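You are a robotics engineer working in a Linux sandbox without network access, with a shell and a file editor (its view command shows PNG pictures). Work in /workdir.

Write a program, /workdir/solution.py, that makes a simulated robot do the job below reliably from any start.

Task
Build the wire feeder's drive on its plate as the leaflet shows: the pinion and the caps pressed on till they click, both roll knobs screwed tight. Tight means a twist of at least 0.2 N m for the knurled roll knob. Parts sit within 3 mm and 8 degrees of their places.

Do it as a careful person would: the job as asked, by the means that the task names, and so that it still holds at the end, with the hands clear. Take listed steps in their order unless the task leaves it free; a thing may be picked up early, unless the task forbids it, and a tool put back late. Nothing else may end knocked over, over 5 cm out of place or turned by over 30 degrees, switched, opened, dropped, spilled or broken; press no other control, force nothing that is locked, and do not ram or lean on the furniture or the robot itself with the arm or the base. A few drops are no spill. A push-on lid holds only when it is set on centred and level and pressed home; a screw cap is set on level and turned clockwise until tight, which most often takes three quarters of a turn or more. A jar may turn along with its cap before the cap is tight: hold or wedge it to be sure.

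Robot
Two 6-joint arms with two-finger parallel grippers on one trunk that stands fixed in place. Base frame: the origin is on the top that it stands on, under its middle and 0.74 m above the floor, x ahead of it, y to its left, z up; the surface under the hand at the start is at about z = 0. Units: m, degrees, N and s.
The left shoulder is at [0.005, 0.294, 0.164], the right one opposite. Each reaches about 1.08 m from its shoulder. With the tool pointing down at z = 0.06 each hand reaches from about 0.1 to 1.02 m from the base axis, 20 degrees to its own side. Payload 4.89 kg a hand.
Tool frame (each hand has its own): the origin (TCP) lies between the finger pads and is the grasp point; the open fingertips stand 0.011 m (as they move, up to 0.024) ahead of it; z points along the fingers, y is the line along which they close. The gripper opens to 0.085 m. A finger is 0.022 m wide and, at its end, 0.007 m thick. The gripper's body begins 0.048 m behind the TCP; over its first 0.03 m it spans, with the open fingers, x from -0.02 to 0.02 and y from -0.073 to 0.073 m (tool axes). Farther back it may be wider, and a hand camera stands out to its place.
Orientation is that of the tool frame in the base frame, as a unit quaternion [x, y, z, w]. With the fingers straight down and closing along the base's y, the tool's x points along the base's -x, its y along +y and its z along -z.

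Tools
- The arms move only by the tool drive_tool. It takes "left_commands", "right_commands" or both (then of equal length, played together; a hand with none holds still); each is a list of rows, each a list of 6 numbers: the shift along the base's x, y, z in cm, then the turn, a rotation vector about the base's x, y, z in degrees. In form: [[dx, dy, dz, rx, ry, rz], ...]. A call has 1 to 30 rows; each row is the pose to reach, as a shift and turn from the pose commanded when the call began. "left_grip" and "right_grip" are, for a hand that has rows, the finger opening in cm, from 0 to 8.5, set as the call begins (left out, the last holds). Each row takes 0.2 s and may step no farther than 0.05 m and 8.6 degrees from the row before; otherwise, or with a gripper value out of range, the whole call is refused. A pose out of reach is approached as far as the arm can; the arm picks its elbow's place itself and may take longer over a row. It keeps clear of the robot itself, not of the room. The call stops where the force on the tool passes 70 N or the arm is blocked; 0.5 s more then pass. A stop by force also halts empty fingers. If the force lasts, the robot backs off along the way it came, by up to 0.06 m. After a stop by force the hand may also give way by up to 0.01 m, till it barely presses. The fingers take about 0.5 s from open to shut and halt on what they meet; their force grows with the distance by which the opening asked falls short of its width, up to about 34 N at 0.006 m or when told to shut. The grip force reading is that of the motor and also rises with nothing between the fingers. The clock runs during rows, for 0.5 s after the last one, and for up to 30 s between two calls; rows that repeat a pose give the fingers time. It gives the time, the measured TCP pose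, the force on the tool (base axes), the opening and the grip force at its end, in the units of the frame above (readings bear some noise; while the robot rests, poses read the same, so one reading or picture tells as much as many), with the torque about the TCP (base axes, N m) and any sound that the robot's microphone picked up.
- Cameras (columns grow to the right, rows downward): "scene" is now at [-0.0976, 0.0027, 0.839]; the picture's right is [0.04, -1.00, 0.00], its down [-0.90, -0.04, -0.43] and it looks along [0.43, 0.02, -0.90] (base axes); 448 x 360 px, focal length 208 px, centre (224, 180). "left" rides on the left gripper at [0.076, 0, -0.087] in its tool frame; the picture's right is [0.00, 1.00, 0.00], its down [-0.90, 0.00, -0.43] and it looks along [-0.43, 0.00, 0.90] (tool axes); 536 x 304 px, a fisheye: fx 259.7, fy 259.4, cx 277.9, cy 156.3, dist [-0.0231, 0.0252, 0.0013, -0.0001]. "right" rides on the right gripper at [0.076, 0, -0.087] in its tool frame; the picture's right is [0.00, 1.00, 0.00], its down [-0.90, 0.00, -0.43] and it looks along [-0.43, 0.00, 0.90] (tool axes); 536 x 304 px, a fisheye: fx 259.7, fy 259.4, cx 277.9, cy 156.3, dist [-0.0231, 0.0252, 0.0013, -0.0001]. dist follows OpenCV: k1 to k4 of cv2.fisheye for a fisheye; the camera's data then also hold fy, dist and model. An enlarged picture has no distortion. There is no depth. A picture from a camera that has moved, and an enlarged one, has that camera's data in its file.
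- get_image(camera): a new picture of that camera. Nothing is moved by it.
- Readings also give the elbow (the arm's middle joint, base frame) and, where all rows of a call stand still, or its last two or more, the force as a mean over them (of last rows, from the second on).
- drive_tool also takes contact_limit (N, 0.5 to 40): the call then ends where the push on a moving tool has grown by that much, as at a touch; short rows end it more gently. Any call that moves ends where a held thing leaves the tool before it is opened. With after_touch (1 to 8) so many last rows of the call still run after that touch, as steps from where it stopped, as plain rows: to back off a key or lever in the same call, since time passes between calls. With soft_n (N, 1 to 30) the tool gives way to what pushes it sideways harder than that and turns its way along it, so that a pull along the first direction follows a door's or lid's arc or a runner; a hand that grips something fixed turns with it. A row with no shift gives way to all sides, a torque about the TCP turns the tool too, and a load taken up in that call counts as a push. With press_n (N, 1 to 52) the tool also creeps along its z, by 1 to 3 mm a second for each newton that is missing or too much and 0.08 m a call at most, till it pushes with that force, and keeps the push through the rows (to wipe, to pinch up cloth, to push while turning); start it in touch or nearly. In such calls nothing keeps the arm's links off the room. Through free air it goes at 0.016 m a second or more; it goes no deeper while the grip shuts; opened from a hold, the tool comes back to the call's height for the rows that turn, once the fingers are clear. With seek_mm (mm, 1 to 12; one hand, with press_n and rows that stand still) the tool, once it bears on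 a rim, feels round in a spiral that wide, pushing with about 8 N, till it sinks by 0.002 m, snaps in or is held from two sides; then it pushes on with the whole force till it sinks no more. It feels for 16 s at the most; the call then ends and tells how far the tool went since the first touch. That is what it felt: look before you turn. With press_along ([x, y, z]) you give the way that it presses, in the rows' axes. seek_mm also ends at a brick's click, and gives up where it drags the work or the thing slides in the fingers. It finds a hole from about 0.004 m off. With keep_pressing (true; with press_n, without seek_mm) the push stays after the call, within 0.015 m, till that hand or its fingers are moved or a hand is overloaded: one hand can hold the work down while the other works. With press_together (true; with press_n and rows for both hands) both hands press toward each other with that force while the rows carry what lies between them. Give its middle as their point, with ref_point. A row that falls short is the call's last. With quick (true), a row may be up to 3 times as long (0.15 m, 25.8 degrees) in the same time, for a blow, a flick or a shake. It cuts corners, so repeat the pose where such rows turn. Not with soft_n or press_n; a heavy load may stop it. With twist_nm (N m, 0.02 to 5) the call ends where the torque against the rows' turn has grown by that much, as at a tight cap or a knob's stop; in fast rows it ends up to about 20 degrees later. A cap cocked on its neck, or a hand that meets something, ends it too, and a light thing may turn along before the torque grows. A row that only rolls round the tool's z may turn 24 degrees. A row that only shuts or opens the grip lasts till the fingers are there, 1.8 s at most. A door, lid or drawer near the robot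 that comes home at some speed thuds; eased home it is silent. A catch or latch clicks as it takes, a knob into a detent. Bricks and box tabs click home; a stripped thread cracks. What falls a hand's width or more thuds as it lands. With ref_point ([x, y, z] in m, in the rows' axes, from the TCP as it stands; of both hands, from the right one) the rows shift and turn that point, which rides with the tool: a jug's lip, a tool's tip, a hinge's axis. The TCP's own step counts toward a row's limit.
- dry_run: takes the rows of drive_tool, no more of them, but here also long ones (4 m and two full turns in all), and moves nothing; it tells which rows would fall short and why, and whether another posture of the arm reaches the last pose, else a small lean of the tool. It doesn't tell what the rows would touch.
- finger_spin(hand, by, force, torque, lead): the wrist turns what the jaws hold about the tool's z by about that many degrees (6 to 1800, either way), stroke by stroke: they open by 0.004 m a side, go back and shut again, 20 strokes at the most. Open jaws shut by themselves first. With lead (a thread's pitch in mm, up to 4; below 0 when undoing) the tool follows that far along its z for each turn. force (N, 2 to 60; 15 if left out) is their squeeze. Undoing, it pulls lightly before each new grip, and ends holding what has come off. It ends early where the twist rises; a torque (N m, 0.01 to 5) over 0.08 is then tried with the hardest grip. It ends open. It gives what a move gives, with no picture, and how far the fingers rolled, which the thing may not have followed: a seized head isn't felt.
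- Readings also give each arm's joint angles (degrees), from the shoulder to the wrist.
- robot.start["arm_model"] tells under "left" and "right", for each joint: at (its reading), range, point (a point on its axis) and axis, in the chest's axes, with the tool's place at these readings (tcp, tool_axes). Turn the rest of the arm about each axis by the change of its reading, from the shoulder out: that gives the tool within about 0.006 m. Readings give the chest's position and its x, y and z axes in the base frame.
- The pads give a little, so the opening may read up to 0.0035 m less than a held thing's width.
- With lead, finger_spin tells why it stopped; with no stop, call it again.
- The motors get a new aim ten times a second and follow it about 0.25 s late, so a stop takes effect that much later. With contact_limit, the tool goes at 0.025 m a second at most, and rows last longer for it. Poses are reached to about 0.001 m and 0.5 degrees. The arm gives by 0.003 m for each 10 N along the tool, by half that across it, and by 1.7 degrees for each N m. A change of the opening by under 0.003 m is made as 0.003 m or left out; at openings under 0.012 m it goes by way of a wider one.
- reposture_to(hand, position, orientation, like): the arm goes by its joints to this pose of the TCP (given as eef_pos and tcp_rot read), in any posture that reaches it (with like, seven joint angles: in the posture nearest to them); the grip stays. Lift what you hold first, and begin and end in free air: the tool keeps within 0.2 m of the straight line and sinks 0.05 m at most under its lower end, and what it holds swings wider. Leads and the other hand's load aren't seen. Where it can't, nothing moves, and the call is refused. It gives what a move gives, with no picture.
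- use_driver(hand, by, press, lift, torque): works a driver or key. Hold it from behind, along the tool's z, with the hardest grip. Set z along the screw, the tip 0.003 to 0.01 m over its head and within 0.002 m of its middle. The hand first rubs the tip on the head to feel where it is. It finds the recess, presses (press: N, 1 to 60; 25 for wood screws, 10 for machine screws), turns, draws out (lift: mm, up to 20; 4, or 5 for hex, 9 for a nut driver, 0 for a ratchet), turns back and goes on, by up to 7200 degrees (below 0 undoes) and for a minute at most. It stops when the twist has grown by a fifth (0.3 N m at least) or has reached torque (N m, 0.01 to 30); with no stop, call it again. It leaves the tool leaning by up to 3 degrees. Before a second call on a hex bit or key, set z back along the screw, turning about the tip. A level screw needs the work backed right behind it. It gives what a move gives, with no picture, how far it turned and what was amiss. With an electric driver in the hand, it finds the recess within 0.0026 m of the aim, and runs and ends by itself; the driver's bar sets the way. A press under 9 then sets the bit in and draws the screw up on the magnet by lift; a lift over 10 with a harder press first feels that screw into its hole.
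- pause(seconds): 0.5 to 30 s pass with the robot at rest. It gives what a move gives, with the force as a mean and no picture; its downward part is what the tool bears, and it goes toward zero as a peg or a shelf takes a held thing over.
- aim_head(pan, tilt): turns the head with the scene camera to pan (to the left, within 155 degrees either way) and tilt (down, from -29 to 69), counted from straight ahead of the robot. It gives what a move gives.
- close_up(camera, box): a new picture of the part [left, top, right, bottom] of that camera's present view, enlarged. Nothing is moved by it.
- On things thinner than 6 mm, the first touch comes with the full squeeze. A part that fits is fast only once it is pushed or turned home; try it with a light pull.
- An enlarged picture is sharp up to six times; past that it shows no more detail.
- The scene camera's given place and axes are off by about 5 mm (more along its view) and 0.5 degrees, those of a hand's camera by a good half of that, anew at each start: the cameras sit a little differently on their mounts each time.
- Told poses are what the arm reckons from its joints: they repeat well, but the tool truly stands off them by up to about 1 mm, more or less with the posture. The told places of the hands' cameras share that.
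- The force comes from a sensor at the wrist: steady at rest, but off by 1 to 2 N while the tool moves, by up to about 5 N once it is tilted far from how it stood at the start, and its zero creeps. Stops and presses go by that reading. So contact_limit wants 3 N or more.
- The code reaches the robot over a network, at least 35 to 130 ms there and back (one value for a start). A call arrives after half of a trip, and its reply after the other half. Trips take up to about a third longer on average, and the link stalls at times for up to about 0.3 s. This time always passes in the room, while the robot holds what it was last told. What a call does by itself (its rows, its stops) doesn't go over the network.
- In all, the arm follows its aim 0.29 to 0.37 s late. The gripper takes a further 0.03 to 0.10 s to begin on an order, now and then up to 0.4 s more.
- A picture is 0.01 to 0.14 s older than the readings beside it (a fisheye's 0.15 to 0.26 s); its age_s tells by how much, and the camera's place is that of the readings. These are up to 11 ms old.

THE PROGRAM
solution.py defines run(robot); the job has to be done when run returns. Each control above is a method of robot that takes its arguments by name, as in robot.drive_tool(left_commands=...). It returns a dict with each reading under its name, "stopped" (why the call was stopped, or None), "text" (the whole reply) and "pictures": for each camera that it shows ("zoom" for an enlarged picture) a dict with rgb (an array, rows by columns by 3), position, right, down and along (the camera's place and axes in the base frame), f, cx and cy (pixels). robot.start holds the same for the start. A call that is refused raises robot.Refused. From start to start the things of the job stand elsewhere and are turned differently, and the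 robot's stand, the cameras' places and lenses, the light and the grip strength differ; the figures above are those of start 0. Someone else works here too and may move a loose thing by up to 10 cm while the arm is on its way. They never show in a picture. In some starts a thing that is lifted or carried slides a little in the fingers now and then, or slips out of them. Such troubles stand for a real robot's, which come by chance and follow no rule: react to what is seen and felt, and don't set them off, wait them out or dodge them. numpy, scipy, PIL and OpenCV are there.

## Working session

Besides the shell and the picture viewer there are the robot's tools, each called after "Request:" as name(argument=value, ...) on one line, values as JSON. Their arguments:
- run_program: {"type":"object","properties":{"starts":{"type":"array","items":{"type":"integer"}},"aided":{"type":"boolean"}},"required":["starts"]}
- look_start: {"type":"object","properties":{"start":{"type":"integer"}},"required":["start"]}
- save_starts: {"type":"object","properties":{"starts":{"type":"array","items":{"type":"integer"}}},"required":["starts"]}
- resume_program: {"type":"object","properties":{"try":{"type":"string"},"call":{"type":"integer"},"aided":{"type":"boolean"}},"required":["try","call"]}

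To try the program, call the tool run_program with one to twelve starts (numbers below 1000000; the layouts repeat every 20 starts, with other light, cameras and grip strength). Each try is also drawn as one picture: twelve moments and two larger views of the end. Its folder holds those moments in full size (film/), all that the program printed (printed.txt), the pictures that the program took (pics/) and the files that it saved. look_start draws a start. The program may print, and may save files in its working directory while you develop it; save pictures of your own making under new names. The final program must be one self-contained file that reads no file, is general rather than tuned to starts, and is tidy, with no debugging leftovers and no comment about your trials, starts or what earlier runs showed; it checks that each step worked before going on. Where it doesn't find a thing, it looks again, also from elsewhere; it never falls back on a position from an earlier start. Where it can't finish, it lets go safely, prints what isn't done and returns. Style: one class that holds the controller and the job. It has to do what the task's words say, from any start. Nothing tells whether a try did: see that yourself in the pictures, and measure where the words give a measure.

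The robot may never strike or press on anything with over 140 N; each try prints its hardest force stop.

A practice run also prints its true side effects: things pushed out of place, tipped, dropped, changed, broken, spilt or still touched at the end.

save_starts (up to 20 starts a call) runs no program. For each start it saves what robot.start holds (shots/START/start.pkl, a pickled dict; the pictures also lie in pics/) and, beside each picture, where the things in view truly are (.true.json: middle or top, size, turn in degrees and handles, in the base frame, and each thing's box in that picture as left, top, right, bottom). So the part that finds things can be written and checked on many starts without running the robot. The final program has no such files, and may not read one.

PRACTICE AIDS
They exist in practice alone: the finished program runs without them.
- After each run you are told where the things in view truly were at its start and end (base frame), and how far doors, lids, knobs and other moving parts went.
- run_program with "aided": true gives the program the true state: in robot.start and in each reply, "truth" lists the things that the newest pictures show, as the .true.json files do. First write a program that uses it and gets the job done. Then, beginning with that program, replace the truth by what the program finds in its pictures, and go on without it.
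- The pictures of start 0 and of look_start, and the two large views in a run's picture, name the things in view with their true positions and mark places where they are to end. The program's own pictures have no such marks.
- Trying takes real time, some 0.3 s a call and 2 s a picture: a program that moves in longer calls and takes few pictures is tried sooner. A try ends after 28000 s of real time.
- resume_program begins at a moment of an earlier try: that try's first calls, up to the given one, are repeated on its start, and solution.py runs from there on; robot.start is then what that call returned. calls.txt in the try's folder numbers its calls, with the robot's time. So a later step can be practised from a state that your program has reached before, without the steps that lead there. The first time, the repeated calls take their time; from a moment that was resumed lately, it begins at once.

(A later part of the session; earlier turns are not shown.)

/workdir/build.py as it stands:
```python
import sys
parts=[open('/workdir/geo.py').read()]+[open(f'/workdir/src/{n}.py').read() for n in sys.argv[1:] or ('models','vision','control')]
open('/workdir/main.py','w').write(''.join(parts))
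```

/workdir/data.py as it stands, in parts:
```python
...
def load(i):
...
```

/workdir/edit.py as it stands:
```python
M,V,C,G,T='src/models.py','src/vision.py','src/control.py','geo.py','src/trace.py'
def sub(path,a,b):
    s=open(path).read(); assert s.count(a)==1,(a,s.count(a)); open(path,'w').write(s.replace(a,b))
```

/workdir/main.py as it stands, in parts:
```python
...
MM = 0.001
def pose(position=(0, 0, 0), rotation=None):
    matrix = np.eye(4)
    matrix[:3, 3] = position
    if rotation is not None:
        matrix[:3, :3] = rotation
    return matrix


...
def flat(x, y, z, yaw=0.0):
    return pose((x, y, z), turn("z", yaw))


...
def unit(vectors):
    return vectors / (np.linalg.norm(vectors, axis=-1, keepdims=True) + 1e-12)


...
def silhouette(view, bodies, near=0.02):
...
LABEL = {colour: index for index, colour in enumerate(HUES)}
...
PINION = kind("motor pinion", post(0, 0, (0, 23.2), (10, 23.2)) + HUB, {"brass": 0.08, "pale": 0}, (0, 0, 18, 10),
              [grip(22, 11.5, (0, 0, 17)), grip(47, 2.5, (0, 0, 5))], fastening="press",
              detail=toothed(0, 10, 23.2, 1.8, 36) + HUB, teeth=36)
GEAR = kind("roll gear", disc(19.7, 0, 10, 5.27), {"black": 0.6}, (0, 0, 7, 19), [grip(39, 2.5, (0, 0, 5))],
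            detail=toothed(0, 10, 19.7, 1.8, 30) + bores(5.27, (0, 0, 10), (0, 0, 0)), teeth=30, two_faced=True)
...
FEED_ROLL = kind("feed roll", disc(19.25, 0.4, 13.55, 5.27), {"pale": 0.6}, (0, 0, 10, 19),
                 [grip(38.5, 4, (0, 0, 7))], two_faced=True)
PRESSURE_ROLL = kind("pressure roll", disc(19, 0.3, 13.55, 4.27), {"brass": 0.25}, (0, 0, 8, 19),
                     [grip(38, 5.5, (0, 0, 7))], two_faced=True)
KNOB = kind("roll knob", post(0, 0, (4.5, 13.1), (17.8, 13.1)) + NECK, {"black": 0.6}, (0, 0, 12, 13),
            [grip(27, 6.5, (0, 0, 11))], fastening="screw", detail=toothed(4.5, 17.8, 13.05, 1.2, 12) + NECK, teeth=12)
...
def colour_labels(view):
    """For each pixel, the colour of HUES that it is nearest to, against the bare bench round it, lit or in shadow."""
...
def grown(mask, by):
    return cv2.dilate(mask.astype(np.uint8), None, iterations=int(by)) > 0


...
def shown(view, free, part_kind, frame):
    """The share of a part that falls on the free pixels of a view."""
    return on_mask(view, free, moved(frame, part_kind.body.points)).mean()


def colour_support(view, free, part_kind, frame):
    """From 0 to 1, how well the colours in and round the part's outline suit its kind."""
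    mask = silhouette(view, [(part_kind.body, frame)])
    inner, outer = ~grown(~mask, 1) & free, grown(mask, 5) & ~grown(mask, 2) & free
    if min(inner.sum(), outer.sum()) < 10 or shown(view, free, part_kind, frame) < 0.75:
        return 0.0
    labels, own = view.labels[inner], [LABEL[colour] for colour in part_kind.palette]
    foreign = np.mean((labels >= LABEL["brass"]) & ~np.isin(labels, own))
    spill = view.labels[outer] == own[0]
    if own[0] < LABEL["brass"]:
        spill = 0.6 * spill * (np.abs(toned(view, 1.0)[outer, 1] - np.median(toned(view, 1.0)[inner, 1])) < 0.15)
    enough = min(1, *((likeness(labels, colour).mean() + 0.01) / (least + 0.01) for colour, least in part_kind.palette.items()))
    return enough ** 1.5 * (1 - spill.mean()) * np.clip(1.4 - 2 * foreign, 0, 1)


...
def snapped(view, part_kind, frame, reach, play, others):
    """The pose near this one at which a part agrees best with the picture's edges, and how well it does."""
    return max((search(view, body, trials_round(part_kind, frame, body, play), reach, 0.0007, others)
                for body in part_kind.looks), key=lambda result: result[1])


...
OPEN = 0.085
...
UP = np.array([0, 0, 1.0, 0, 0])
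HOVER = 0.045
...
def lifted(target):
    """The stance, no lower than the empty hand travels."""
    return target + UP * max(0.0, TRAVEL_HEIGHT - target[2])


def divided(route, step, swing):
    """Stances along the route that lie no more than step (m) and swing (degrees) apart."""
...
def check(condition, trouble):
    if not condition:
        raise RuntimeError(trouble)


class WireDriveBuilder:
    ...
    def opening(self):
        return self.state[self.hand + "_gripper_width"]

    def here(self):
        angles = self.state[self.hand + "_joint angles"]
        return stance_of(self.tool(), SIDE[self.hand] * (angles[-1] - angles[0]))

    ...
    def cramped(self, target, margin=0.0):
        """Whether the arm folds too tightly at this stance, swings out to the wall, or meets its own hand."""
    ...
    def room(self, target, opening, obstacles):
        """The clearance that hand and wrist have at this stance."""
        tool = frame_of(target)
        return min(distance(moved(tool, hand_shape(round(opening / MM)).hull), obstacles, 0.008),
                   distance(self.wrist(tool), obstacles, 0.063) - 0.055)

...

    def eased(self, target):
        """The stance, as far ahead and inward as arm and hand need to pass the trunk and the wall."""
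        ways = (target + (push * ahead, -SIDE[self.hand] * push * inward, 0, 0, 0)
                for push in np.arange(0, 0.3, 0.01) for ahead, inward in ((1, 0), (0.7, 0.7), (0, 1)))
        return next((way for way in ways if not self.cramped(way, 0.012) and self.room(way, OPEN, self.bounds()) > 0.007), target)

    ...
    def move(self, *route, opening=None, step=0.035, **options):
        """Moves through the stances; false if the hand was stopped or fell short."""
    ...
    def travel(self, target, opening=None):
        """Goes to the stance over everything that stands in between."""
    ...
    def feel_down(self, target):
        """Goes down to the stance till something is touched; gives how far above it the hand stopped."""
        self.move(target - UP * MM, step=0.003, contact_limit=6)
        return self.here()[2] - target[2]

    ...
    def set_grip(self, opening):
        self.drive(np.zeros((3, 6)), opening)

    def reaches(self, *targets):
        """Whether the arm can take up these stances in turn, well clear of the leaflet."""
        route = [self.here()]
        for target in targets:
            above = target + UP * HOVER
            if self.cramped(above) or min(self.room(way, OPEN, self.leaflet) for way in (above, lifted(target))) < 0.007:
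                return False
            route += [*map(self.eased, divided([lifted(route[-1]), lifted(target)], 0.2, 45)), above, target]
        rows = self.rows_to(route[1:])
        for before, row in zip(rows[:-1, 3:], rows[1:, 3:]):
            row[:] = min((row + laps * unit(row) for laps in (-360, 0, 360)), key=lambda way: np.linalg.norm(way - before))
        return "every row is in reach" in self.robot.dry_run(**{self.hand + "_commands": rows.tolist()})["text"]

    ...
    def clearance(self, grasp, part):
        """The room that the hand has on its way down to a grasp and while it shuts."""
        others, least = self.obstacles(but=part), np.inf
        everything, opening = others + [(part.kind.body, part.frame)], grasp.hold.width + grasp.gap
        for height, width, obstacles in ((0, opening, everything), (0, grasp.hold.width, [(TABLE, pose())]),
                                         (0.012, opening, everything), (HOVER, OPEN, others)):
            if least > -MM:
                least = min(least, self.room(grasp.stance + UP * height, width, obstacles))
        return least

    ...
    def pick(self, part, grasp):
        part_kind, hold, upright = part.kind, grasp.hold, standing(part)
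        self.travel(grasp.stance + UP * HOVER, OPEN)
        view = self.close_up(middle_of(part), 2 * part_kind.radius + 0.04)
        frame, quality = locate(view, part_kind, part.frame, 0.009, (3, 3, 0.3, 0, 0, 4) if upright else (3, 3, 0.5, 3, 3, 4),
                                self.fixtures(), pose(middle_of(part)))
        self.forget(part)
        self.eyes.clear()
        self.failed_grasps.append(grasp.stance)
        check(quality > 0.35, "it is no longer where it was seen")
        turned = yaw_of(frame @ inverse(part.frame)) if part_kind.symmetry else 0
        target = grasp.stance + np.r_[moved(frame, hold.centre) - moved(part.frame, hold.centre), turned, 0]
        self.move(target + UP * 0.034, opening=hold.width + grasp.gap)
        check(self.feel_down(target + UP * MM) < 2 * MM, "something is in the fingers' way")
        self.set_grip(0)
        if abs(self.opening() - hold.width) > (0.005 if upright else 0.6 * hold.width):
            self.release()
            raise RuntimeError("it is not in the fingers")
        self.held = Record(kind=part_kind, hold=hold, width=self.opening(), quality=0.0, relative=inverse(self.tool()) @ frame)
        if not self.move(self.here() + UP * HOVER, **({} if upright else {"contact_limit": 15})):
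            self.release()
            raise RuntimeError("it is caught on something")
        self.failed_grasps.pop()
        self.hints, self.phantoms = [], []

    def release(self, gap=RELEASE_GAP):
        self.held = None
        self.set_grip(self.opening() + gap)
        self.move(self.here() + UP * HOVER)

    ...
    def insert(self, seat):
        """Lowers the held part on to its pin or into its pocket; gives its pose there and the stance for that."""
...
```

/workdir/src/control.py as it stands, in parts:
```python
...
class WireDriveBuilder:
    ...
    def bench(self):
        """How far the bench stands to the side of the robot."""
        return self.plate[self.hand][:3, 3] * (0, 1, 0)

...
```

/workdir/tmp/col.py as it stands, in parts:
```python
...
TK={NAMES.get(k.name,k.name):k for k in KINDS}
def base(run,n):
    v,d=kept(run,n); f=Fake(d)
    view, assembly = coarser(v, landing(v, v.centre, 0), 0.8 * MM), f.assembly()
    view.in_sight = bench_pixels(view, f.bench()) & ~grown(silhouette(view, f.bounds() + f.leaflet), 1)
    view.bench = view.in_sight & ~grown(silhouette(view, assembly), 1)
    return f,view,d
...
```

View /workdir/tmp/a.png

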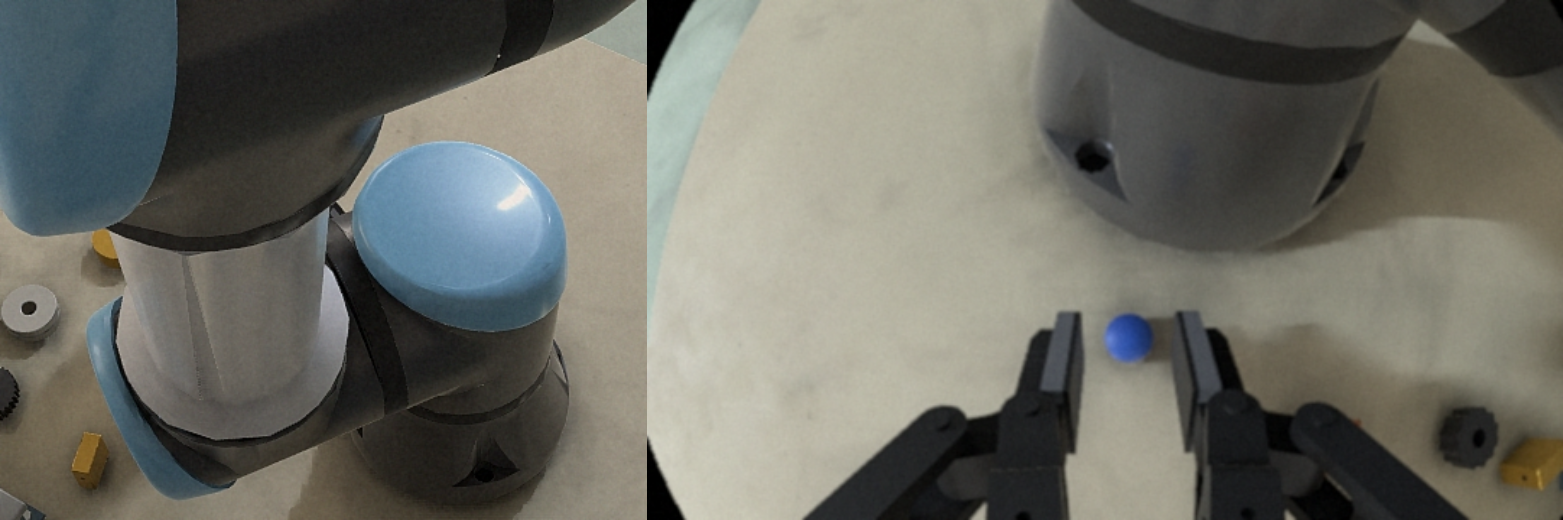

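```bash
cd /workdir && cat > tmp/e.py <<'EOF'
import sys; sys.path.insert(0,'/workdir')
from edit import *
sub(C, '''    def eased(self, target):''', '''    def backed(self, target, height):
        """The stance that much higher; close to the arm's foot, which bars the way up, also that much farther out."""
        out = target[:2] - self.shoulder[self.hand]
        return target + height * np.r_[unit(out) * (np.linalg.norm(out) < 0.145), 1, 0, 0]

    def eased(self, target):''')
sub(C, '''            above = target + UP * HOVER
            if self.cramped(above) or min(self.room(way, OPEN, self.leaflet) for way in (above, lifted(target))) < 0.007:
                return False
            route += [*map(self.eased, divided([lifted(route[-1]), lifted(target)], 0.2, 45)), above, target]''',
'''            above = self.backed(target, HOVER)
            if self.cramped(above) or min(self.room(way, OPEN, self.leaflet) for way in (above, lifted(above))) < 0.007:
                return False
            route += [*map(self.eased, divided([lifted(route[-1]), lifted(above)], 0.2, 45)), above, target]''')
sub(C, "self.room(grasp.stance + UP * height, width, obstacles))", "self.room(self.backed(grasp.stance, height), width, obstacles))")
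sub(C, "self.travel(grasp.stance + UP * HOVER, OPEN)", "self.travel(self.backed(grasp.stance, HOVER), OPEN)")
sub(C, '''        self.move(target + UP * 0.034, opening=hold.width + grasp.gap)
        check(self.feel_down(target + UP * MM) < 2 * MM, "something is in the fingers' way")
''', '''        self.move(self.backed(target, 0.034), opening=hold.width + grasp.gap)
        if self.feel_down(target + UP * MM) > 2 * MM:
            self.move(self.backed(self.here(), HOVER))
            raise RuntimeError("something is in the fingers' way")
''')
sub(C, '''        if not self.move(self.here() + UP * HOVER, **({} if upright''', '''        if not self.move(self.backed(self.here(), HOVER), **({} if upright''')
sub(C, '''        self.set_grip(self.opening() + gap)
        self.move(self.here() + UP * HOVER)''', '''        self.set_grip(self.opening() + gap)
        self.move(self.backed(self.here(), HOVER))''')
EOF
python tmp/e.py && python build.py && grep -n "UP \* HOVER" main.py; for r in runs/030_*; do echo $r; grep -E "ODD|!!|False$|'NO'" $r/log.txt | grep -v "reaches" | cut -c1-220 | head -8; done
```

```text
1539:        self.move(self.here() + UP * HOVER)
1553:        self.travel(home + UP * HOVER, hold.width + RELEASE_GAP)
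runs/030_start119
  56.3    71   observe ('o1', 5, 'guesses', [], 'ODD', [('roll knob', [170.8, -238.1, 8.9], 'tilt', 0.0, 'score', 0.78, 'truth', ([32.2, 519.1, 0.1], 0, None))])
  56.3    93   observe ('o5', 16, 'guesses', [], 'ODD', [('roll knob', [171.0, -238.0, 8.9], 'tilt', 0.0, 'score', 0.81, 'truth', ([32.0, 519.0, 0.1], 0, None)), ('axle cap', [325.2, -366.9, 7.0], 'tilt', 0.0, 'score', 0
  56.3   105   observe ('o7', 17, 'guesses', [], 'ODD', [('axle cap', [325.4, -367.2, 7.0], 'tilt', 0.0, 'score', 0.8, 'truth', ([108.6, 643.2, -0.0], 0, None))]) cpu 2.0
  75.6   123   observe ('o9', 18, 'guesses', [], 'ODD', [('roll knob', [168.1, -241.1, 8.9], 'tilt', 0.0, 'score', 0.88, 'truth', ([34.9, 522.1, 0.1], 0, None)), ('axle cap', [325.4, -367.2, 7.0], 'tilt', 0.0, 'score', 0
 194.4   291   !! call RuntimeError it slipped out of the fingers
 194.4   291   !! pick RuntimeError it slipped out of the fingers
 265.5   372   observe ('o27', 17, 'guesses', [], 'ODD', [('roll knob', [167.7, -240.1, 8.9], 'tilt', 0.0, 'score', 0.9, 'truth', ([35.3, 521.1, 0.1], 0, None))])
 282.1   387   !! call RuntimeError it slipped out of the fingers
runs/030_start200
  55.9   153   observe ('o8', 17, 'guesses', [], 'ODD', [('axle cap', [483.1, -329.6, 7.0], 'tilt', 0.0, 'score', 0.78, 'truth', ([-45.1, 658.6, -0.0], 0, None))]) cpu 2.2
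  84.6   173   observe ('o10', 20, 'guesses', [], 'ODD', [('roll knob', [150.7, -262.5, 8.9], 'tilt', 0.0, 'score', 0.8, 'truth', ([26.3, 491.5, 0.1], 0, None))])
 230.5   350   observe ('o24', 17, 'guesses', [], 'ODD', [('roll knob', [151.0, -261.2, 8.9], 'tilt', 0.0, 'score', 0.71, 'truth', ([26.0, 490.2, 0.1], 0, None))])
 398.1   522   observe ('o40', 13, 'guesses', [], 'ODD', [('axle cap', [482.7, -325.4, 7.0], 'tilt', 0.0, 'score', 0.81, 'truth', ([-44.7, 654.4, -0.0], 0, None))]) cpu 2.3
 436.2   574   observe ('o44', 12, 'guesses', [], 'ODD', [('axle cap', [483.2, -326.4, 7.0], 'tilt', 0.0, 'score', 0.9, 'truth', ([-45.2, 655.4, -0.0], 0, None))]) cpu 1.7
 524.6   677   observe ('o52', 10, 'guesses', [], 'ODD', [('axle cap', [483.2, -326.4, 7.0], 'tilt', 0.0, 'score', 0.9, 'truth', ([-45.2, 655.4, -0.0], 0, None))])
 610.4   778   observe ('o60', 8, 'guesses', [], 'ODD', [('axle cap', [483.1, -325.7, 7.0], 'tilt', 0.0, 'score', 0.81, 'truth', ([-45.1, 654.7, -0.0], 0, None))])
 698.7   915   observe ('o68', 6, 'guesses', [], 'ODD', [('roll knob', [150.7, -262.0, 8.9], 'tilt', 0.0, 'score', 0.89, 'truth', ([26.3, 491.0, 0.1], 0, None))])
runs/030_start202
  59.0   139   observe ('o7', 16, 'guesses', [], 'ODD', [('axle cap', [397.3, -418.2, 7.0], 'tilt', 0.0, 'score', 0.75, 'truth', ([54.7, 633.2, 0.0], 0, None))]) cpu 1.8
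  59.0   146   observe ('o8', 16, 'guesses', [], 'ODD', [('axle cap', [396.7, -417.8, 7.0], 'tilt', 0.0, 'score', 0.75, 'truth', ([55.3, 632.8, -0.0], 0, None))]) cpu 2.3
  89.0   170   observe ('o10', 20, 'guesses', [], 'ODD', [('roll knob', [222.0, -304.9, 8.9], 'tilt', 0.0, 'score', 0.86, 'truth', ([-51.0, 421.9, 0.1], 0, None))])
 113.3   198   !! pick RuntimeError it is not in the fingers
 192.9   302   observe ('o19', 19, 'guesses', [], 'ODD', [('roll knob', [222.4, -304.8, 8.9], 'tilt', 0.0, 'score', 0.81, 'truth', ([-51.4, 421.8, 0.1], 0, None))]) cpu 2.2
 270.1   389   observe ('o27', 17, 'guesses', [], 'ODD', [('roll knob', [222.4, -305.7, 8.9], 'tilt', 0.0, 'score', 0.89, 'truth', ([-51.4, 422.7, 0.1], 0, None))])
 284.7   403   !! call RuntimeError it slipped out of the fingers
 284.7   403   !! travel RuntimeError it slipped out of the fingers
runs/030_start205
  55.3   131   observe ('o5', 14, 'guesses', [], 'ODD', [('axle cap', [328.8, -387.3, 7.0], 'tilt', 0.0, 'score', 0.82, 'truth', ([153.2, 714.3, -0.0], 0, None))])
  55.3   143   observe ('o7', 16, 'guesses', [], 'ODD', [('axle cap', [328.9, -387.2, 7.0], 'tilt', 0.0, 'score', 0.84, 'truth', ([153.1, 714.2, -0.0], 0, None))]) cpu 2.0
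  85.0   167   observe ('o10', 20, 'guesses', [], 'ODD', [('roll knob', [146.2, -250.7, 8.9], 'tilt', 0.0, 'score', 0.89, 'truth', ([23.8, 533.7, 0.1], 0, None)), ('axle cap', [328.9, -387.2, 7.0], 'tilt', 0.0, 'score', 
 135.7   235   observe ('o15', 19, 'guesses', [], 'ODD', [('roll knob', [146.2, -250.7, 8.9], 'tilt', 0.0, 'score', 0.89, 'truth', ([23.8, 533.7, 0.1], 0, None))])
 151.4   253   !! call RuntimeError it slipped out of the fingers
 151.4   253   !! pick RuntimeError it slipped out of the fingers
 158.8   264   observe ('o17', 19, 'guesses', [0.62, 0.6, 0.59, 0.69], 'ODD', [('roll knob', [146.2, -250.7, 8.9], 'tilt', 0.0, 'score', 0.89, 'truth', ([23.8, 533.7, 0.1], 0, None))]) cpu 2.7
 175.2   290   observe ('o19', 19, 'guesses', [0.83, 0.76, 0.55, 0.54], 'ODD', [('roll knob', [147.3, -249.5, 8.9], 'tilt', 0.0, 'score', 0.72, 'truth', ([22.7, 532.5, 0.1], 0, None))]) cpu 3.9
runs/030_start210
  54.7    89   observe ('o2', 9, 'guesses', [], 'ODD', [('feed roll', [352.6, -314.3, 7.0], 'tilt', 0.0, 'score', 0.87, 'truth', ([-40.6, 70.3, 0.0], 0, None)), ('roll knob', [177.2, -208.7, 8.9], 'tilt', 0.0, 'score', 0
  54.7   104   observe ('o4', 13, 'guesses', [], 'ODD', [('axle cap', [417.6, -298.7, 7.0], 'tilt', 0.0, 'score', 0.82, 'truth', ([18.4, 663.7, -0.0], 0, None)), ('left pressure arm', [381.4, -155.3, 16.4], 'tilt', 0.0, 
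  54.7   118   observe ('o6', 14, 'guesses', [], 'ODD', [('feed roll', [352.6, -314.3, 7.0], 'tilt', 0.0, 'score', 0.87, 'truth', ([-40.6, 70.3, 0.0], 0, None))])
  54.7   137   observe ('o8', 16, 'guesses', [], 'ODD', [('feed roll', [352.8, -314.4, 7.0], 'tilt', 0.0, 'score', 0.86, 'truth', ([-40.8, 70.4, 0.0], 0, None)), ('axle cap', [417.4, -298.9, 7.0], 'tilt', 0.0, 'score', 0
  83.0   160   observe ('o10', 18, 'guesses', [], 'ODD', [('roll knob', [177.2, -208.7, 8.9], 'tilt', 0.0, 'score', 0.86, 'truth', ([5.8, 475.7, 0.1], 0, None))]) cpu 1.6
 133.8   224   observe ('o16', 20, 'guesses', [], 'ODD', [('roll knob', [177.2, -208.7, 8.9], 'tilt', 0.0, 'score', 0.86, 'truth', ([5.8, 475.7, 0.1], 0, None))])
 150.8   248   observe ('o18', 20, 'guesses', [], 'ODD', [('feed roll', [440.8, 106.2, 7.0], 'tilt', 0.0, 'score', 0.8, 'truth', ([-105.8, 127.8, 0.0], 0, None))]) cpu 2.7
 178.1   280   observe ('o21', 20, 'guesses', [], 'ODD', [('feed roll', [440.8, 106.2, 7.0], 'tilt', 0.0, 'score', 0.8, 'truth', ([-105.8, 127.8, 0.0], 0, None))]) cpu 1.7
runs/030_start213
  54.4    80   observe ('o1', 5, 'guesses', [], 'ODD', [('motor pinion', [333.1, -327.1, 10.8], 'tilt', 0.0, 'score', 0.49, 'truth', ([-203.1, 415.1, 0.2], 0, None))]) cpu 1.7
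  54.4   123   observe ('o7', 16, 'guesses', [], 'ODD', [('axle cap', [418.6, -358.1, 7.0], 'tilt', 0.0, 'score', 0.78, 'truth', ([71.4, 654.1, 0.0], 0, None))]) cpu 2.3
  82.2   152   observe ('o10', 20, 'guesses', [], 'ODD', [('roll knob', [231.1, -329.7, 8.9], 'tilt', 0.0, 'score', 0.86, 'truth', ([22.9, 649.7, 0.1], 0, None))])
 108.7   190   !! call RuntimeError it slipped out of the fingers
 108.7   190   !! pick RuntimeError it slipped out of the fingers
 211.2   328   observe ('o23', 18, 'guesses', [], 'ODD', [('right pressure arm', [478.8, 180.0, 16.4], 'tilt', 0.0, 'score', 0.58, 'truth', ([-18.8, -420.0, 0.6], 0, np.float64(-15.9)))]) cpu 2.0
 252.4   378   observe ('o27', 17, 'guesses', [], 'ODD', [('roll knob', [231.1, -329.1, 8.9], 'tilt', 0.0, 'score', 0.76, 'truth', ([22.9, 649.1, 0.1], 0, None))]) cpu 1.5
 527.8   726   observe ('o51', 13, 'guesses', [], 'ODD', [('axle cap', [420.5, -363.9, 7.0], 'tilt', 0.0, 'score', 0.82, 'truth', ([69.5, 659.9, -0.0], 0, None))]) cpu 2.1
runs/030_start214
  55.2   105   observe ('o1', 6, 'guesses', [], 'ODD', [('roll knob', [350.6, -209.4, 8.9], 'tilt', 0.0, 'score', 0.8, 'truth', ([-93.6, 522.4, 0.1], 0, None))]) cpu 2.2
  55.2   120   observe ('o3', 12, 'guesses', [], 'ODD', [('roll knob', [350.7, -209.1, 8.9], 'tilt', 0.0, 'score', 0.83, 'truth', ([-93.7, 522.1, 0.1], 0, None))]) cpu 2.0
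  55.2   149   observe ('o7', 17, 'guesses', [], 'ODD', [('axle cap', [507.7, -328.9, 7.0], 'tilt', 0.0, 'score', 0.8, 'truth', ([-84.7, 642.9, -0.0], 0, None))]) cpu 2.2
 260.1   381   observe ('o26', 16, 'guesses', [], 'ODD', [('roll knob', [350.1, -208.1, 8.9], 'tilt', 0.0, 'score', 0.74, 'truth', ([-93.1, 521.1, 0.1], 0, None))]) cpu 2.0
 374.3   496   observe ('o38', 13, 'guesses', [], 'ODD', [('roll knob', [350.1, -208.7, 8.9], 'tilt', 0.0, 'score', 0.87, 'truth', ([-93.1, 521.7, 0.1], 0, None)), ('axle cap', [506.4, -327.0, 7.0], 'tilt', 0.0, 'score',
 412.5   549   observe ('o42', 12, 'guesses', [], 'ODD', [('axle cap', [506.3, -327.5, 7.0], 'tilt', 0.0, 'score', 0.83, 'truth', ([-83.3, 641.5, -0.0], 0, None))]) cpu 1.8
 493.0   649   observe ('o50', 10, 'guesses', [], 'ODD', [('roll knob', [349.7, -208.4, 8.9], 'tilt', 0.0, 'score', 0.74, 'truth', ([-92.7, 521.4, 0.1], 0, None)), ('axle cap', [506.3, -327.5, 7.0], 'tilt', 0.0, 'score',
 511.2   669   !! call RuntimeError it slipped out of the fingers
runs/030_start215
  54.4   114   observe ('o2', 10, 'guesses', [], 'ODD', [('roll knob', [245.5, -249.8, 8.9], 'tilt', 0.0, 'score', 0.81, 'truth', ([-90.5, 576.8, 0.1], 0, None))]) cpu 1.7
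  54.4   138   observe ('o6', 16, 'guesses', [], 'ODD', [('axle cap', [349.8, -362.5, 7.0], 'tilt', 0.0, 'score', 0.81, 'truth', ([142.2, 645.5, -0.0], 0, None)), ('roll knob', [246.0, -249.8, 8.9], 'tilt', 0.0, 'score',
  54.4   151   observe ('o8', 17, 'guesses', [], 'ODD', [('axle cap', [349.7, -362.9, 7.0], 'tilt', 0.0, 'score', 0.82, 'truth', ([142.3, 645.9, -0.0], 0, None))])
  81.3   169   observe ('o10', 19, 'guesses', [], 'ODD', [('roll knob', [245.2, -249.6, 8.9], 'tilt', 0.0, 'score', 0.86, 'truth', ([-90.2, 576.6, 0.1], 0, None)), ('axle cap', [349.7, -362.9, 7.0], 'tilt', 0.0, 'score',
 258.4   382   observe ('o29', 16, 'guesses', [], 'ODD', [('roll knob', [246.0, -247.6, 8.9], 'tilt', 0.0, 'score', 0.89, 'truth', ([-91.0, 574.6, 0.1], 0, None))]) cpu 1.6
 336.3   455   !! pick RuntimeError it is no longer where it was seen
 459.4   663   observe ('o47', 13, 'guesses', [], 'ODD', [('roll knob', [245.7, -246.7, 8.9], 'tilt', 0.0, 'score', 0.81, 'truth', ([-90.7, 573.7, 0.1], 0, None)), ('axle cap', [349.7, -362.9, 7.0], 'tilt', 0.0, 'score',
 470.8   681   observe ('o49', 13, 'guesses', [], 'ODD', [('axle cap', [349.7, -362.9, 7.0], 'tilt', 0.0, 'score', 0.82, 'truth', ([142.3, 645.9, -0.0], 0, None)), ('roll knob', [245.7, -246.7, 8.9], 'tilt', 0.0, 'score'
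runs/030_start216
  57.3    70   observe ('o1', 5, 'guesses', [], 'ODD', [('motor pinion', [332.5, -335.3, 10.8], 'tilt', 0.0, 'score', 0.49, 'truth', ([-156.5, 389.3, 0.2], 0, None))])
  57.3   107   observe ('o7', 13, 'guesses', [], 'ODD', [('axle cap', [465.4, -353.0, 7.0], 'tilt', 0.0, 'score', 0.8, 'truth', ([31.6, 691.0, -0.0], 0, None))]) cpu 2.1
  76.9   126   observe ('o9', 17, 'guesses', [], 'ODD', [('roll knob', [262.8, -348.9, 8.9], 'tilt', 0.0, 'score', 0.78, 'truth', ([-72.8, 599.9, 0.1], 0, None))])
 156.3   258   !! pick RuntimeError it is no longer where it was seen
 219.1   341   !! aim RuntimeError it has shifted in the fingers
 219.1   341   !! insert RuntimeError it has shifted in the fingers
 285.4   412   observe ('o29', 18, 'guesses', [], 'ODD', [('roll knob', [262.7, -347.9, 8.9], 'tilt', 0.0, 'score', 0.76, 'truth', ([-72.7, 598.9, 0.1], 0, None))])
 323.1   454   observe ('o33', 17, 'guesses', [], 'ODD', [('roll knob', [262.4, -348.3, 8.9], 'tilt', 0.0, 'score', 0.76, 'truth', ([-72.4, 599.3, 0.1], 0, None))])
runs/030_start217
  53.7   105   observe ('o6', 11, 'guesses', [], 'ODD', [('axle cap', [368.5, -386.7, 7.0], 'tilt', 0.0, 'score', 0.78, 'truth', ([70.5, 737.7, -0.0], 0, None))])
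runs/030_start218
  56.1    87   observe ('o4', 13, 'guesses', [], 'ODD', [('axle cap', [525.5, -257.7, 7.0], 'tilt', 0.0, 'score', 0.82, 'truth', ([-146.5, 610.7, -0.0], 0, None))]) cpu 2.0
  56.1   115   observe ('o8', 17, 'guesses', [], 'ODD', [('axle cap', [525.0, -257.8, 7.0], 'tilt', 0.0, 'score', 0.82, 'truth', ([-146.0, 610.8, -0.0], 0, None))]) cpu 1.5
  76.4   126   observe ('o9', 19, 'guesses', [], 'ODD', [('roll knob', [273.7, -319.0, 8.9], 'tilt', 0.0, 'score', 0.7, 'truth', ([-58.7, 591.0, 0.1], 0, None))])
  85.4   140   observe ('o10', 20, 'guesses', [], 'ODD', [('feed roll', [306.6, 248.1, 7.0], 'tilt', 0.0, 'score', 0.63, 'truth', ([8.4, -10.1, 0.0], 0, None))]) cpu 1.5
 137.8   230   observe ('o15', 19, 'guesses', [], 'ODD', [('roll knob', [273.7, -319.0, 8.9], 'tilt', 0.0, 'score', 0.7, 'truth', ([-58.7, 591.0, 0.1], 0, None))]) cpu 2.2
 303.2   414   observe ('o31', 15, 'guesses', [], 'ODD', [('feed roll', [306.6, 248.1, 7.0], 'tilt', 0.0, 'score', 0.63, 'truth', ([8.4, -10.1, 0.0], 0, None))])
 438.6   562   observe ('o45', 12, 'guesses', [], 'ODD', [('axle cap', [525.0, -257.8, 7.0], 'tilt', 0.0, 'score', 0.82, 'truth', ([-146.0, 610.8, -0.0], 0, None))]) cpu 1.8
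 521.7   669   observe ('o53', 10, 'guesses', [], 'ODD', [('axle cap', [521.2, -258.0, 7.0], 'tilt', 0.0, 'score', 0.83, 'truth', ([-142.2, 611.0, -0.0], 0, None)), ('roll knob', [274.2, -319.3, 8.9], 'tilt', 0.0, 'score
runs/030_start219
  54.3   108   observe ('o6', 15, 'guesses', [], 'ODD', [('axle cap', [324.7, -376.4, 7.0], 'tilt', 0.0, 'score', 0.8, 'truth', ([109.3, 652.4, -0.0], 0, None))]) cpu 1.5
  54.3   130   observe ('o8', 17, 'guesses', [], 'ODD', [('axle cap', [324.6, -376.5, 7.0], 'tilt', 0.0, 'score', 0.83, 'truth', ([109.4, 652.5, -0.0], 0, None))]) cpu 2.3
  73.8   141   observe ('o9', 18, 'guesses', [], 'ODD', [('roll knob', [165.9, -243.0, 8.9], 'tilt', 0.0, 'score', 0.88, 'truth', ([37.1, 524.0, 0.1], 0, None)), ('axle cap', [324.6, -376.5, 7.0], 'tilt', 0.0, 'score', 0
 219.5   327   observe ('o23', 17, 'guesses', [], 'ODD', [('roll knob', [166.3, -241.8, 8.9], 'tilt', 0.0, 'score', 0.86, 'truth', ([36.7, 522.8, 0.1], 0, None))])
 257.1   366   observe ('o27', 16, 'guesses', [], 'ODD', [('roll knob', [165.9, -241.2, 8.9], 'tilt', 0.0, 'score', 0.68, 'truth', ([37.1, 522.2, 0.1], 0, None))])
 402.7   533   observe ('o43', 12, 'guesses', [], 'ODD', [('axle cap', [323.1, -371.8, 7.0], 'tilt', 0.0, 'score', 0.95, 'truth', ([110.9, 647.8, -0.0], 0, None))]) cpu 1.8
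 485.4   645   observe ('o51', 10, 'guesses', [], 'ODD', [('axle cap', [323.2, -371.2, 7.0], 'tilt', 0.0, 'score', 0.85, 'truth', ([110.8, 647.2, -0.0], 0, None)), ('roll knob', [165.9, -241.2, 8.9], 'tilt', 0.0, 'score'
 566.9   746   observe ('o59', 8, 'guesses', [], 'ODD', [('axle cap', [322.8, -372.1, 7.0], 'tilt', 0.0, 'score', 0.92, 'truth', ([111.2, 648.1, -0.0], 0, None))]) cpu 1.5
```

```bash
cd /workdir && cat tmp/lab.py; grep -E "ODD" runs/030_start210/log.txt | grep -E "feed roll|pressure|gear|guide|pinion" | cut -c1-420; rm -f tmp/a.png; python tmp/lab.py runs/030_start210 2 18 21
```

```text
from lib import *
def prep(run,n):
    v,d=kept(run,n); f=Fake(d); astray=f.astray; f.astray=None
    c=f.observe(v); f.astray=astray
    return f,c,d
if __name__=='__main__':
    run=sys.argv[1]; ims=[]; labs=[]
    for n in map(int,sys.argv[2:]):
        f,c,d=prep(run,n)
        im=cv2.resize(np.ascontiguousarray(c.rgb[...,::-1]),(380,380)); L=cv2.resize(PAL[c.labels]*np.where(c.in_sight,1,0.4)[...,None],(380,380),interpolation=0).astype(np.uint8)
        ims.append(np.vstack([im,L]))
    cv2.imwrite('tmp/a.png',np.hstack(ims))
  54.7    89   observe ('o2', 9, 'guesses', [], 'ODD', [('feed roll', [352.6, -314.3, 7.0], 'tilt', 0.0, 'score', 0.87, 'truth', ([-40.6, 70.3, 0.0], 0, None)), ('roll knob', [177.2, -208.7, 8.9], 'tilt', 0.0, 'score', 0.86, 'truth', ([5.8, 475.7, 0.1], 0, None))]) cpu 2.0
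  54.7   104   observe ('o4', 13, 'guesses', [], 'ODD', [('axle cap', [417.6, -298.7, 7.0], 'tilt', 0.0, 'score', 0.82, 'truth', ([18.4, 663.7, -0.0], 0, None)), ('left pressure arm', [381.4, -155.3, 16.4], 'tilt', 0.0, 'score', 0.48, 'truth', ([60.6, 377.3, 0.6], 0, np.float64(-150.9)))]) cpu 1.7
  54.7   118   observe ('o6', 14, 'guesses', [], 'ODD', [('feed roll', [352.6, -314.3, 7.0], 'tilt', 0.0, 'score', 0.87, 'truth', ([-40.6, 70.3, 0.0], 0, None))])
  54.7   137   observe ('o8', 16, 'guesses', [], 'ODD', [('feed roll', [352.8, -314.4, 7.0], 'tilt', 0.0, 'score', 0.86, 'truth', ([-40.8, 70.4, 0.0], 0, None)), ('axle cap', [417.4, -298.9, 7.0], 'tilt', 0.0, 'score', 0.83, 'truth', ([18.6, 663.9, -0.0], 0, None))])
 150.8   248   observe ('o18', 20, 'guesses', [], 'ODD', [('feed roll', [440.8, 106.2, 7.0], 'tilt', 0.0, 'score', 0.8, 'truth', ([-105.8, 127.8, 0.0], 0, None))]) cpu 2.7
 178.1   280   observe ('o21', 20, 'guesses', [], 'ODD', [('feed roll', [440.8, 106.2, 7.0], 'tilt', 0.0, 'score', 0.8, 'truth', ([-105.8, 127.8, 0.0], 0, None))]) cpu 1.7
 203.2   309   observe ('o24', 20, 'guesses', [], 'ODD', [('feed roll', [439.2, 108.3, 7.0], 'tilt', 0.0, 'score', 0.7, 'truth', ([-104.2, 125.7, 0.0], 0, None))]) cpu 1.7
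```

View /workdir/tmp/a.png

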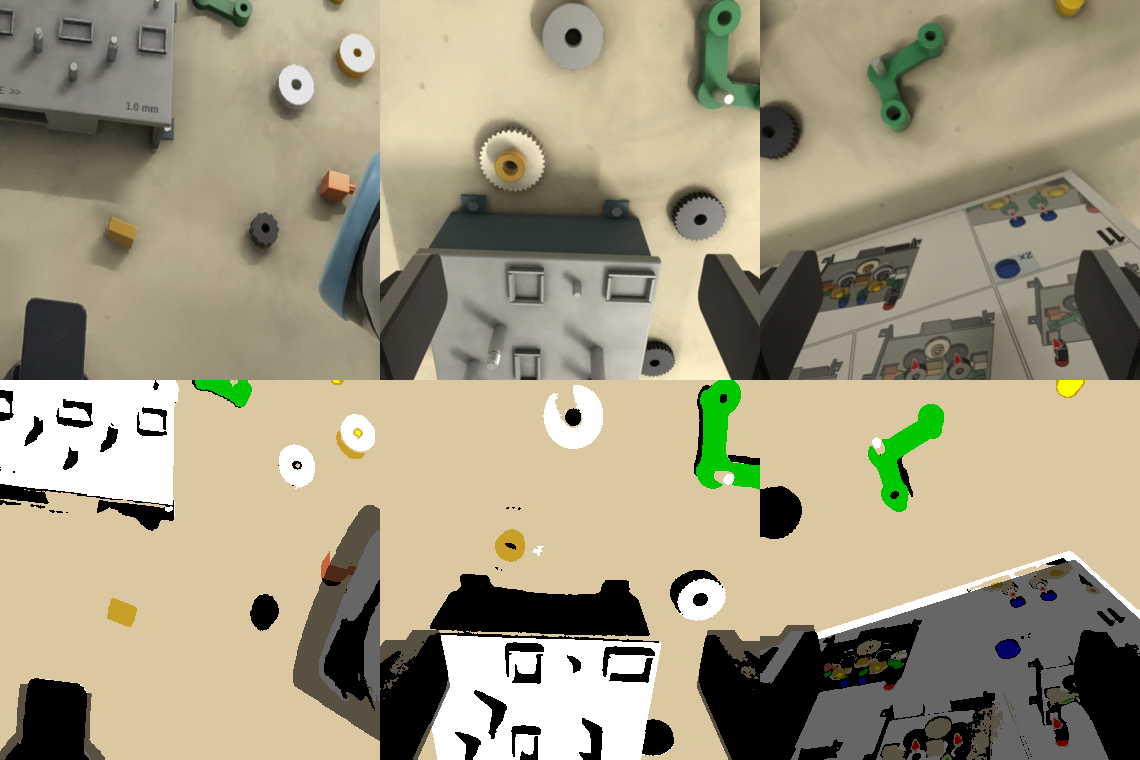

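```bash
cd /workdir && cat tmp/stand.py; ls runs/*/v*.pkl | wc -l; ls runs/0{28,29,30}*/o*observe.jpg | wc -l
```

```text
import sys; sys.path.insert(0,'/workdir/tmp')
from col import *
KK=[INLET,FEED_ROLL,PRESSURE_ROLL,GEAR]
def job(a):
    run,n=a; cv2.setNumThreads(1); f,view,d=base(run,n); out=[]
    if view.bench.sum()<500: return out
    view.labels=colour_labels(view); main.KINDS=KK
    t0=time.process_time(); G=sorted(spot_standing(view,f.fixtures()),key=lambda g:-g.score); t0=time.process_time()-t0
    for t in d['truth']:
        k=TK.get(t['name'])
        if any(k is x for x in KK) and t['tilt']==0 and abs(t['centre'][2]-k.middle[2])<0.003:
            fr=flat(*t['centre'][:2],0,t['yaw'])@pose(-k.middle*(1,1,0))
            if shown(view,view.bench,k,fr)>0.97 and snapped(view,k,fr,0.004,2,())[1]>0.45:
                near=[g for g in G if close_to(g,np.array(t['centre']),0.008)]
                out.append(('true',k.name,run[5:],n,max([g.score for g in near if g.kind is k],default=0),max([g.score for g in near if g.kind is not k],default=0)))
    for g in distinct([g for g in G if g.score>0.23]):
        t=min(d['truth'],key=lambda t:np.linalg.norm(t['centre']-middle_of(g)),default=None)
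        if t is None or np.linalg.norm(t['centre']-middle_of(g))>0.02: out.append(('false',g.kind.name,run[5:],n,g.score,g.frame))
    out.append(('time',t0))
    return out
if __name__=='__main__':
    jobs=[(os.path.dirname(f),int(os.path.basename(f)[1:4])) for f in sorted(glob.glob('runs/*/o*_observe.jpg'))]
    jobs=[j for i,j in enumerate(jobs) if i%int(sys.argv[1])==0]
    print(len(jobs))
    with Pool(2) as p: R=sum(p.map(job,jobs,4),[])
    pickle.dump(R,open('tmp/stand.pkl','wb'))
    print('time',np.mean([r[1] for r in R if r[0]=='time']))
    for k in KK:
        A=np.array([r[4:] for r in R if r[:2]==('true',k.name)])
        print('%-15s'%k.name,len(A),'miss',(A[:,0]<0.42).sum(),'p5',np.percentile(A[:,0],5).round(2),'least margin',np.sort(A[:,0]-A[:,1])[:4].round(2))
        F=sorted([(round(float(r[4]),2),r[2],r[3]) for r in R if r[:2]==('false',k.name)],reverse=True); print('   false',len(F),F[:6])
6013
1656
```

```bash
cd /workdir && cat tmp/col.py | head -30; cat > tmp/glare.py <<'EOF'
import sys; sys.path.insert(0,'/workdir/tmp')
from col import *
KK=[FEED_ROLL,PRESSURE_ROLL,GEAR,PINION,KNOB]
def job(a):
    run,n=a; cv2.setNumThreads(1); f,view,d=base(run,n); out=[]
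    if view.bench.sum()<500: return out
    view.labels=colour_labels(view)
    for t in d['truth']:
        k=TK.get(t['name'])
        if any(k is x for x in KK) and t['tilt']==0 and abs(t['centre'][2]-k.middle[2])<0.003:
            fr=flat(*t['centre'][:2],0,t['yaw'])@pose(-k.middle*(1,1,0))
            if shown(view,view.bench,k,fr)>0.9:
                fr,s=snapped(view,k,fr,0.005,2,())
                if s>0.45:
                    res={}
                    for o in KK:
                        f2,s2=snapped(view,o,fr,0.004,2,())
                        inner=~grown(~silhouette(view,[(o.body,f2)]),1)&view.bench
                        res[o.name]=(s2,colour_support(view,view.bench,o,f2),np.bincount(view.labels[inner],minlength=9)/max(1,inner.sum()))
                    out.append((k.name,run[5:],n,view.frame[2,3]>0.6,res))
    return out
if __name__=='__main__':
    jobs=[(os.path.dirname(f),int(os.path.basename(f)[1:4])) for f in sorted(glob.glob('runs/*/o*_observe.jpg'))]
    print(len(jobs))
    with Pool(2) as p: R=sum(p.map(job,jobs,4),[])
    pickle.dump(R,open('tmp/glare.pkl','wb')); print(len(R))
EOF
time timeout 560 python tmp/glare.py
```

```text
from lib import *
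import main
from multiprocessing import Pool
NAMES={PINION.name: 'motor pinion', GEAR.name: 'roll gear', INLET.name: 'inlet wire guide', CENTRE.name: 'centre wire guide', OUTLET.name: 'outlet wire guide', FEED_ROLL.name: 'grooved feed roll', PRESSURE_ROLL.name: 'plain pressure roll', KNOB.name: 'knurled roll knob'}
TK={NAMES.get(k.name,k.name):k for k in KINDS}
def base(run,n):
    v,d=kept(run,n); f=Fake(d)
    view, assembly = coarser(v, landing(v, v.centre, 0), 0.8 * MM), f.assembly()
    view.in_sight = bench_pixels(view, f.bench()) & ~grown(silhouette(view, f.bounds() + f.leaflet), 1)
    view.bench = view.in_sight & ~grown(silhouette(view, assembly), 1)
    return f,view,d
def old(view):
    light = cv2.GaussianBlur(np.log(view.rgb.astype(np.float32) + 8), (0, 0), 0.8)
    light -= np.median(light[view.bench], 0)
    return lab(light)
def lab(light):
    hue = light[..., (0, 2)] - light[..., 1:2]
    labels = np.linalg.norm(hue[..., None, :] - list(HUES.values()), axis=-1).argmin(-1)
    labels[(labels <= LABEL["pale"]) & (light.mean(2) < np.where(labels == LABEL["pale"], -0.45, -0.9))] = LABEL["black"]
    return labels
def local(view,sigma=18,share=1.0):
    light = cv2.GaussianBlur(np.log(view.rgb.astype(np.float32) + 8), (0, 0), 0.8)
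    light -= np.median(light[view.bench], 0)
    bare=(view.bench & ~grown(sharp_pixels(view), 6)).astype(np.float32)
    ref=cv2.GaussianBlur(light*bare[...,None],(0,0),sigma)/(cv2.GaussianBlur(bare,(0,0),sigma)+0.03)[...,None]
    return lab(light-ref+(1-share)*ref.mean(2,keepdims=True))
VAR=[old,local,lambda v:local(v,18,0.5),lambda v:local(v,18,0),lambda v:local(v,12,0.5)]
def job(a):
    run,n=a; cv2.setNumThreads(1); f,view,d=base(run,n); out=[]
    if view.bench.sum()<500: return out
3142
2494
real	3m19.046s
user	5m57.795s
sys	0m28.751s
```

```bash
cd /workdir && python - <<'EOF'
import pickle,numpy as np,collections
R=pickle.load(open('tmp/glare.pkl','rb'))
L='table pale black brass yellow copper red green blue'.split()
for k in ('feed roll','pressure roll','roll gear','motor pinion','roll knob'):
    rs=[r for r in R if r[0]==k]
    own=np.array([r[4][k][0]*r[4][k][1] for r in rs])
    print(k,len(rs),'own p1,p5,p50',np.percentile(own,(1,5,50)).round(2),'miss',(own<0.42).sum())
    H=np.array([r[4][k][2] for r in rs])
    for i in range(4): print('     ',L[i],np.percentile(H[:,i],(0,1,5,50,95,99,100)).round(2))
    for r,o in zip(rs,own):
        n,(s,c,h)=max(((n,v) for n,v in r[4].items() if n!=k),key=lambda x:x[1][0]*x[1][1])
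        if s*c>max(0.4,o-0.08): print('   CONF',r[1],r[2],'scene' if r[3] else 'hand',n,round(s,2),round(c,2),'own',round(r[4][k][0],2),round(r[4][k][1],2),h[:5].round(2))
EOF
```

```text
feed roll 818 own p1,p5,p50 [0.56 0.66 0.78] miss 0
      table [0.   0.   0.01 0.08 0.24 0.79 0.9 ]
      pale [0.05 0.16 0.69 0.85 0.91 0.92 0.96]
      black [0.   0.02 0.04 0.07 0.1  0.13 0.52]
      brass [0. 0. 0. 0. 0. 0. 0.]
   CONF 028_start103 80 hand roll gear 0.96 0.74 own 0.97 0.77 [0.01 0.5  0.49 0.   0.  ]
   CONF 028_start103 82 hand roll gear 0.88 0.62 own 0.83 0.67 [0.17 0.4  0.43 0.   0.  ]
   CONF 028_start103 83 hand roll gear 0.84 0.91 own 0.78 0.57 [0.06 0.37 0.56 0.   0.  ]
pressure roll 766 own p1,p5,p50 [0.62 0.74 0.9 ] miss 0
      table [0.   0.   0.   0.02 0.72 0.74 0.77]
      pale [0.   0.   0.   0.   0.   0.33 0.7 ]
      black [0.   0.   0.   0.   0.03 0.04 0.05]
      brass [0.17 0.19 0.22 0.95 0.98 0.98 1.  ]
   CONF 022_start10 1 scene feed roll 0.9 0.93 own 0.9 0.74 [0.15 0.61 0.   0.2  0.03]
   CONF 022_start10 5 scene feed roll 0.89 0.93 own 0.9 0.76 [0.16 0.6  0.   0.21 0.03]
   CONF 022_start10 7 scene feed roll 0.9 0.92 own 0.91 0.77 [0.16 0.6  0.   0.21 0.03]
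   CONF 029_start112 6 scene feed roll 0.9 0.75 own 0.9 0.66 [0.45 0.33 0.   0.19 0.03]
   CONF 029_start112 8 scene feed roll 0.91 0.73 own 0.92 0.71 [0.45 0.32 0.   0.2  0.03]
   CONF 030_start210 2 scene feed roll 0.89 0.99 own 0.89 0.62 [0.09 0.71 0.   0.18 0.02]
   CONF 030_start210 6 scene feed roll 0.88 0.97 own 0.88 0.66 [0.09 0.69 0.   0.19 0.02]
   CONF 030_start210 8 scene feed roll 0.89 0.95 own 0.89 0.67 [0.08 0.7  0.   0.2  0.03]
   CONF 030_start218 2 scene motor pinion 0.48 1.0 own 0.91 0.59 [0.76 0.   0.   0.16 0.07]
   CONF 030_start218 6 scene motor pinion 0.51 1.0 own 0.92 0.59 [0.75 0.   0.01 0.16 0.08]
roll gear 420 own p1,p5,p50 [0.52 0.61 0.8 ] miss 1
      table [0.   0.   0.   0.   0.05 0.09 0.16]
      pale [0.   0.   0.   0.   0.   0.26 0.7 ]
      black [0.3  0.74 0.94 1.   1.   1.   1.  ]
      brass [0. 0. 0. 0. 0. 0. 0.]
   CONF 030_start210 18 hand feed roll 0.81 1.0 own 0.78 0.37 [0.  0.7 0.3 0.  0. ]
   CONF 030_start210 24 hand feed roll 0.86 0.83 own 0.84 0.65 [0.   0.53 0.47 0.   0.  ]
motor pinion 152 own p1,p5,p50 [0.65 0.68 0.76] miss 0
      table [0.22 0.24 0.29 0.54 0.74 0.76 0.76]
      pale [0.   0.   0.   0.22 0.46 0.52 0.55]
      black [0.   0.   0.   0.02 0.04 0.06 0.1 ]
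      brass [0.18 0.19 0.19 0.22 0.27 0.28 0.28]
roll knob 338 own p1,p5,p50 [0.69 0.73 0.81] miss 0
      table [0.   0.   0.   0.02 0.08 0.1  0.13]
      pale [0.   0.   0.   0.   0.   0.   0.01]
      black [0.87 0.9  0.92 0.98 1.   1.   1.  ]
      brass [0. 0. 0. 0. 0. 0. 0.]
```

```bash
cd /workdir && cat > tmp/e.py <<'EOF'
import sys; sys.path.insert(0,'/workdir')
from edit import *
sub(V, '''    if own[0] < LABEL["brass"]:
''', '''    if own[0] < LABEL["brass"]:
        foreign *= 2
''')
sub(M, '{"brass": 0.25}', '{"brass": 0.16}')
EOF
python tmp/e.py && python build.py && time timeout 560 python tmp/stand.py 3
```

```text
1048
real	9m20.012s
user	0m0.670s
sys	0m0.085s
```

```bash
cd /workdir && pkill -f tmp/stand.py; time timeout 560 python tmp/stand.py 9
```

```text
350
time 0.9912656110114286
inlet guide     38 miss 0 p5 0.54 least margin [0.29 0.32 0.34 0.36]
   false 10 [(0.33, '022_start2', 132), (0.32, '018_start3', 11), (0.31, '022_start2', 3), (0.26, '021_start9', 107), (0.26, '021_start9', 107), (0.25, '030_start213', 23)]
feed roll       91 miss 0 p5 0.66 least margin [-0.02  0.42  0.45  0.45]
   false 0 []
pressure roll   81 miss 0 p5 0.83 least margin [0.8  0.8  0.81 0.81]
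   false 20 [(0.39, '018_start12', 1), (0.37, '030_start200', 8), (0.37, '022_start17', 5), (0.35, '022_start2', 160), (0.34, '029_start111', 158), (0.34, '025_start110', 8)]
roll gear       44 miss 0 p5 0.57 least margin [0.5  0.51 0.57 0.58]
   false 50 [(0.56, '030_start210', 80), (0.54, '029_start109', 119), (0.53, '022_start2', 67), (0.52, '029_start109', 53), (0.52, '021_start1', 76), (0.52, '019_start1', 83)]
real	3m15.672s
user	6m17.359s
sys	0m6.263s
```

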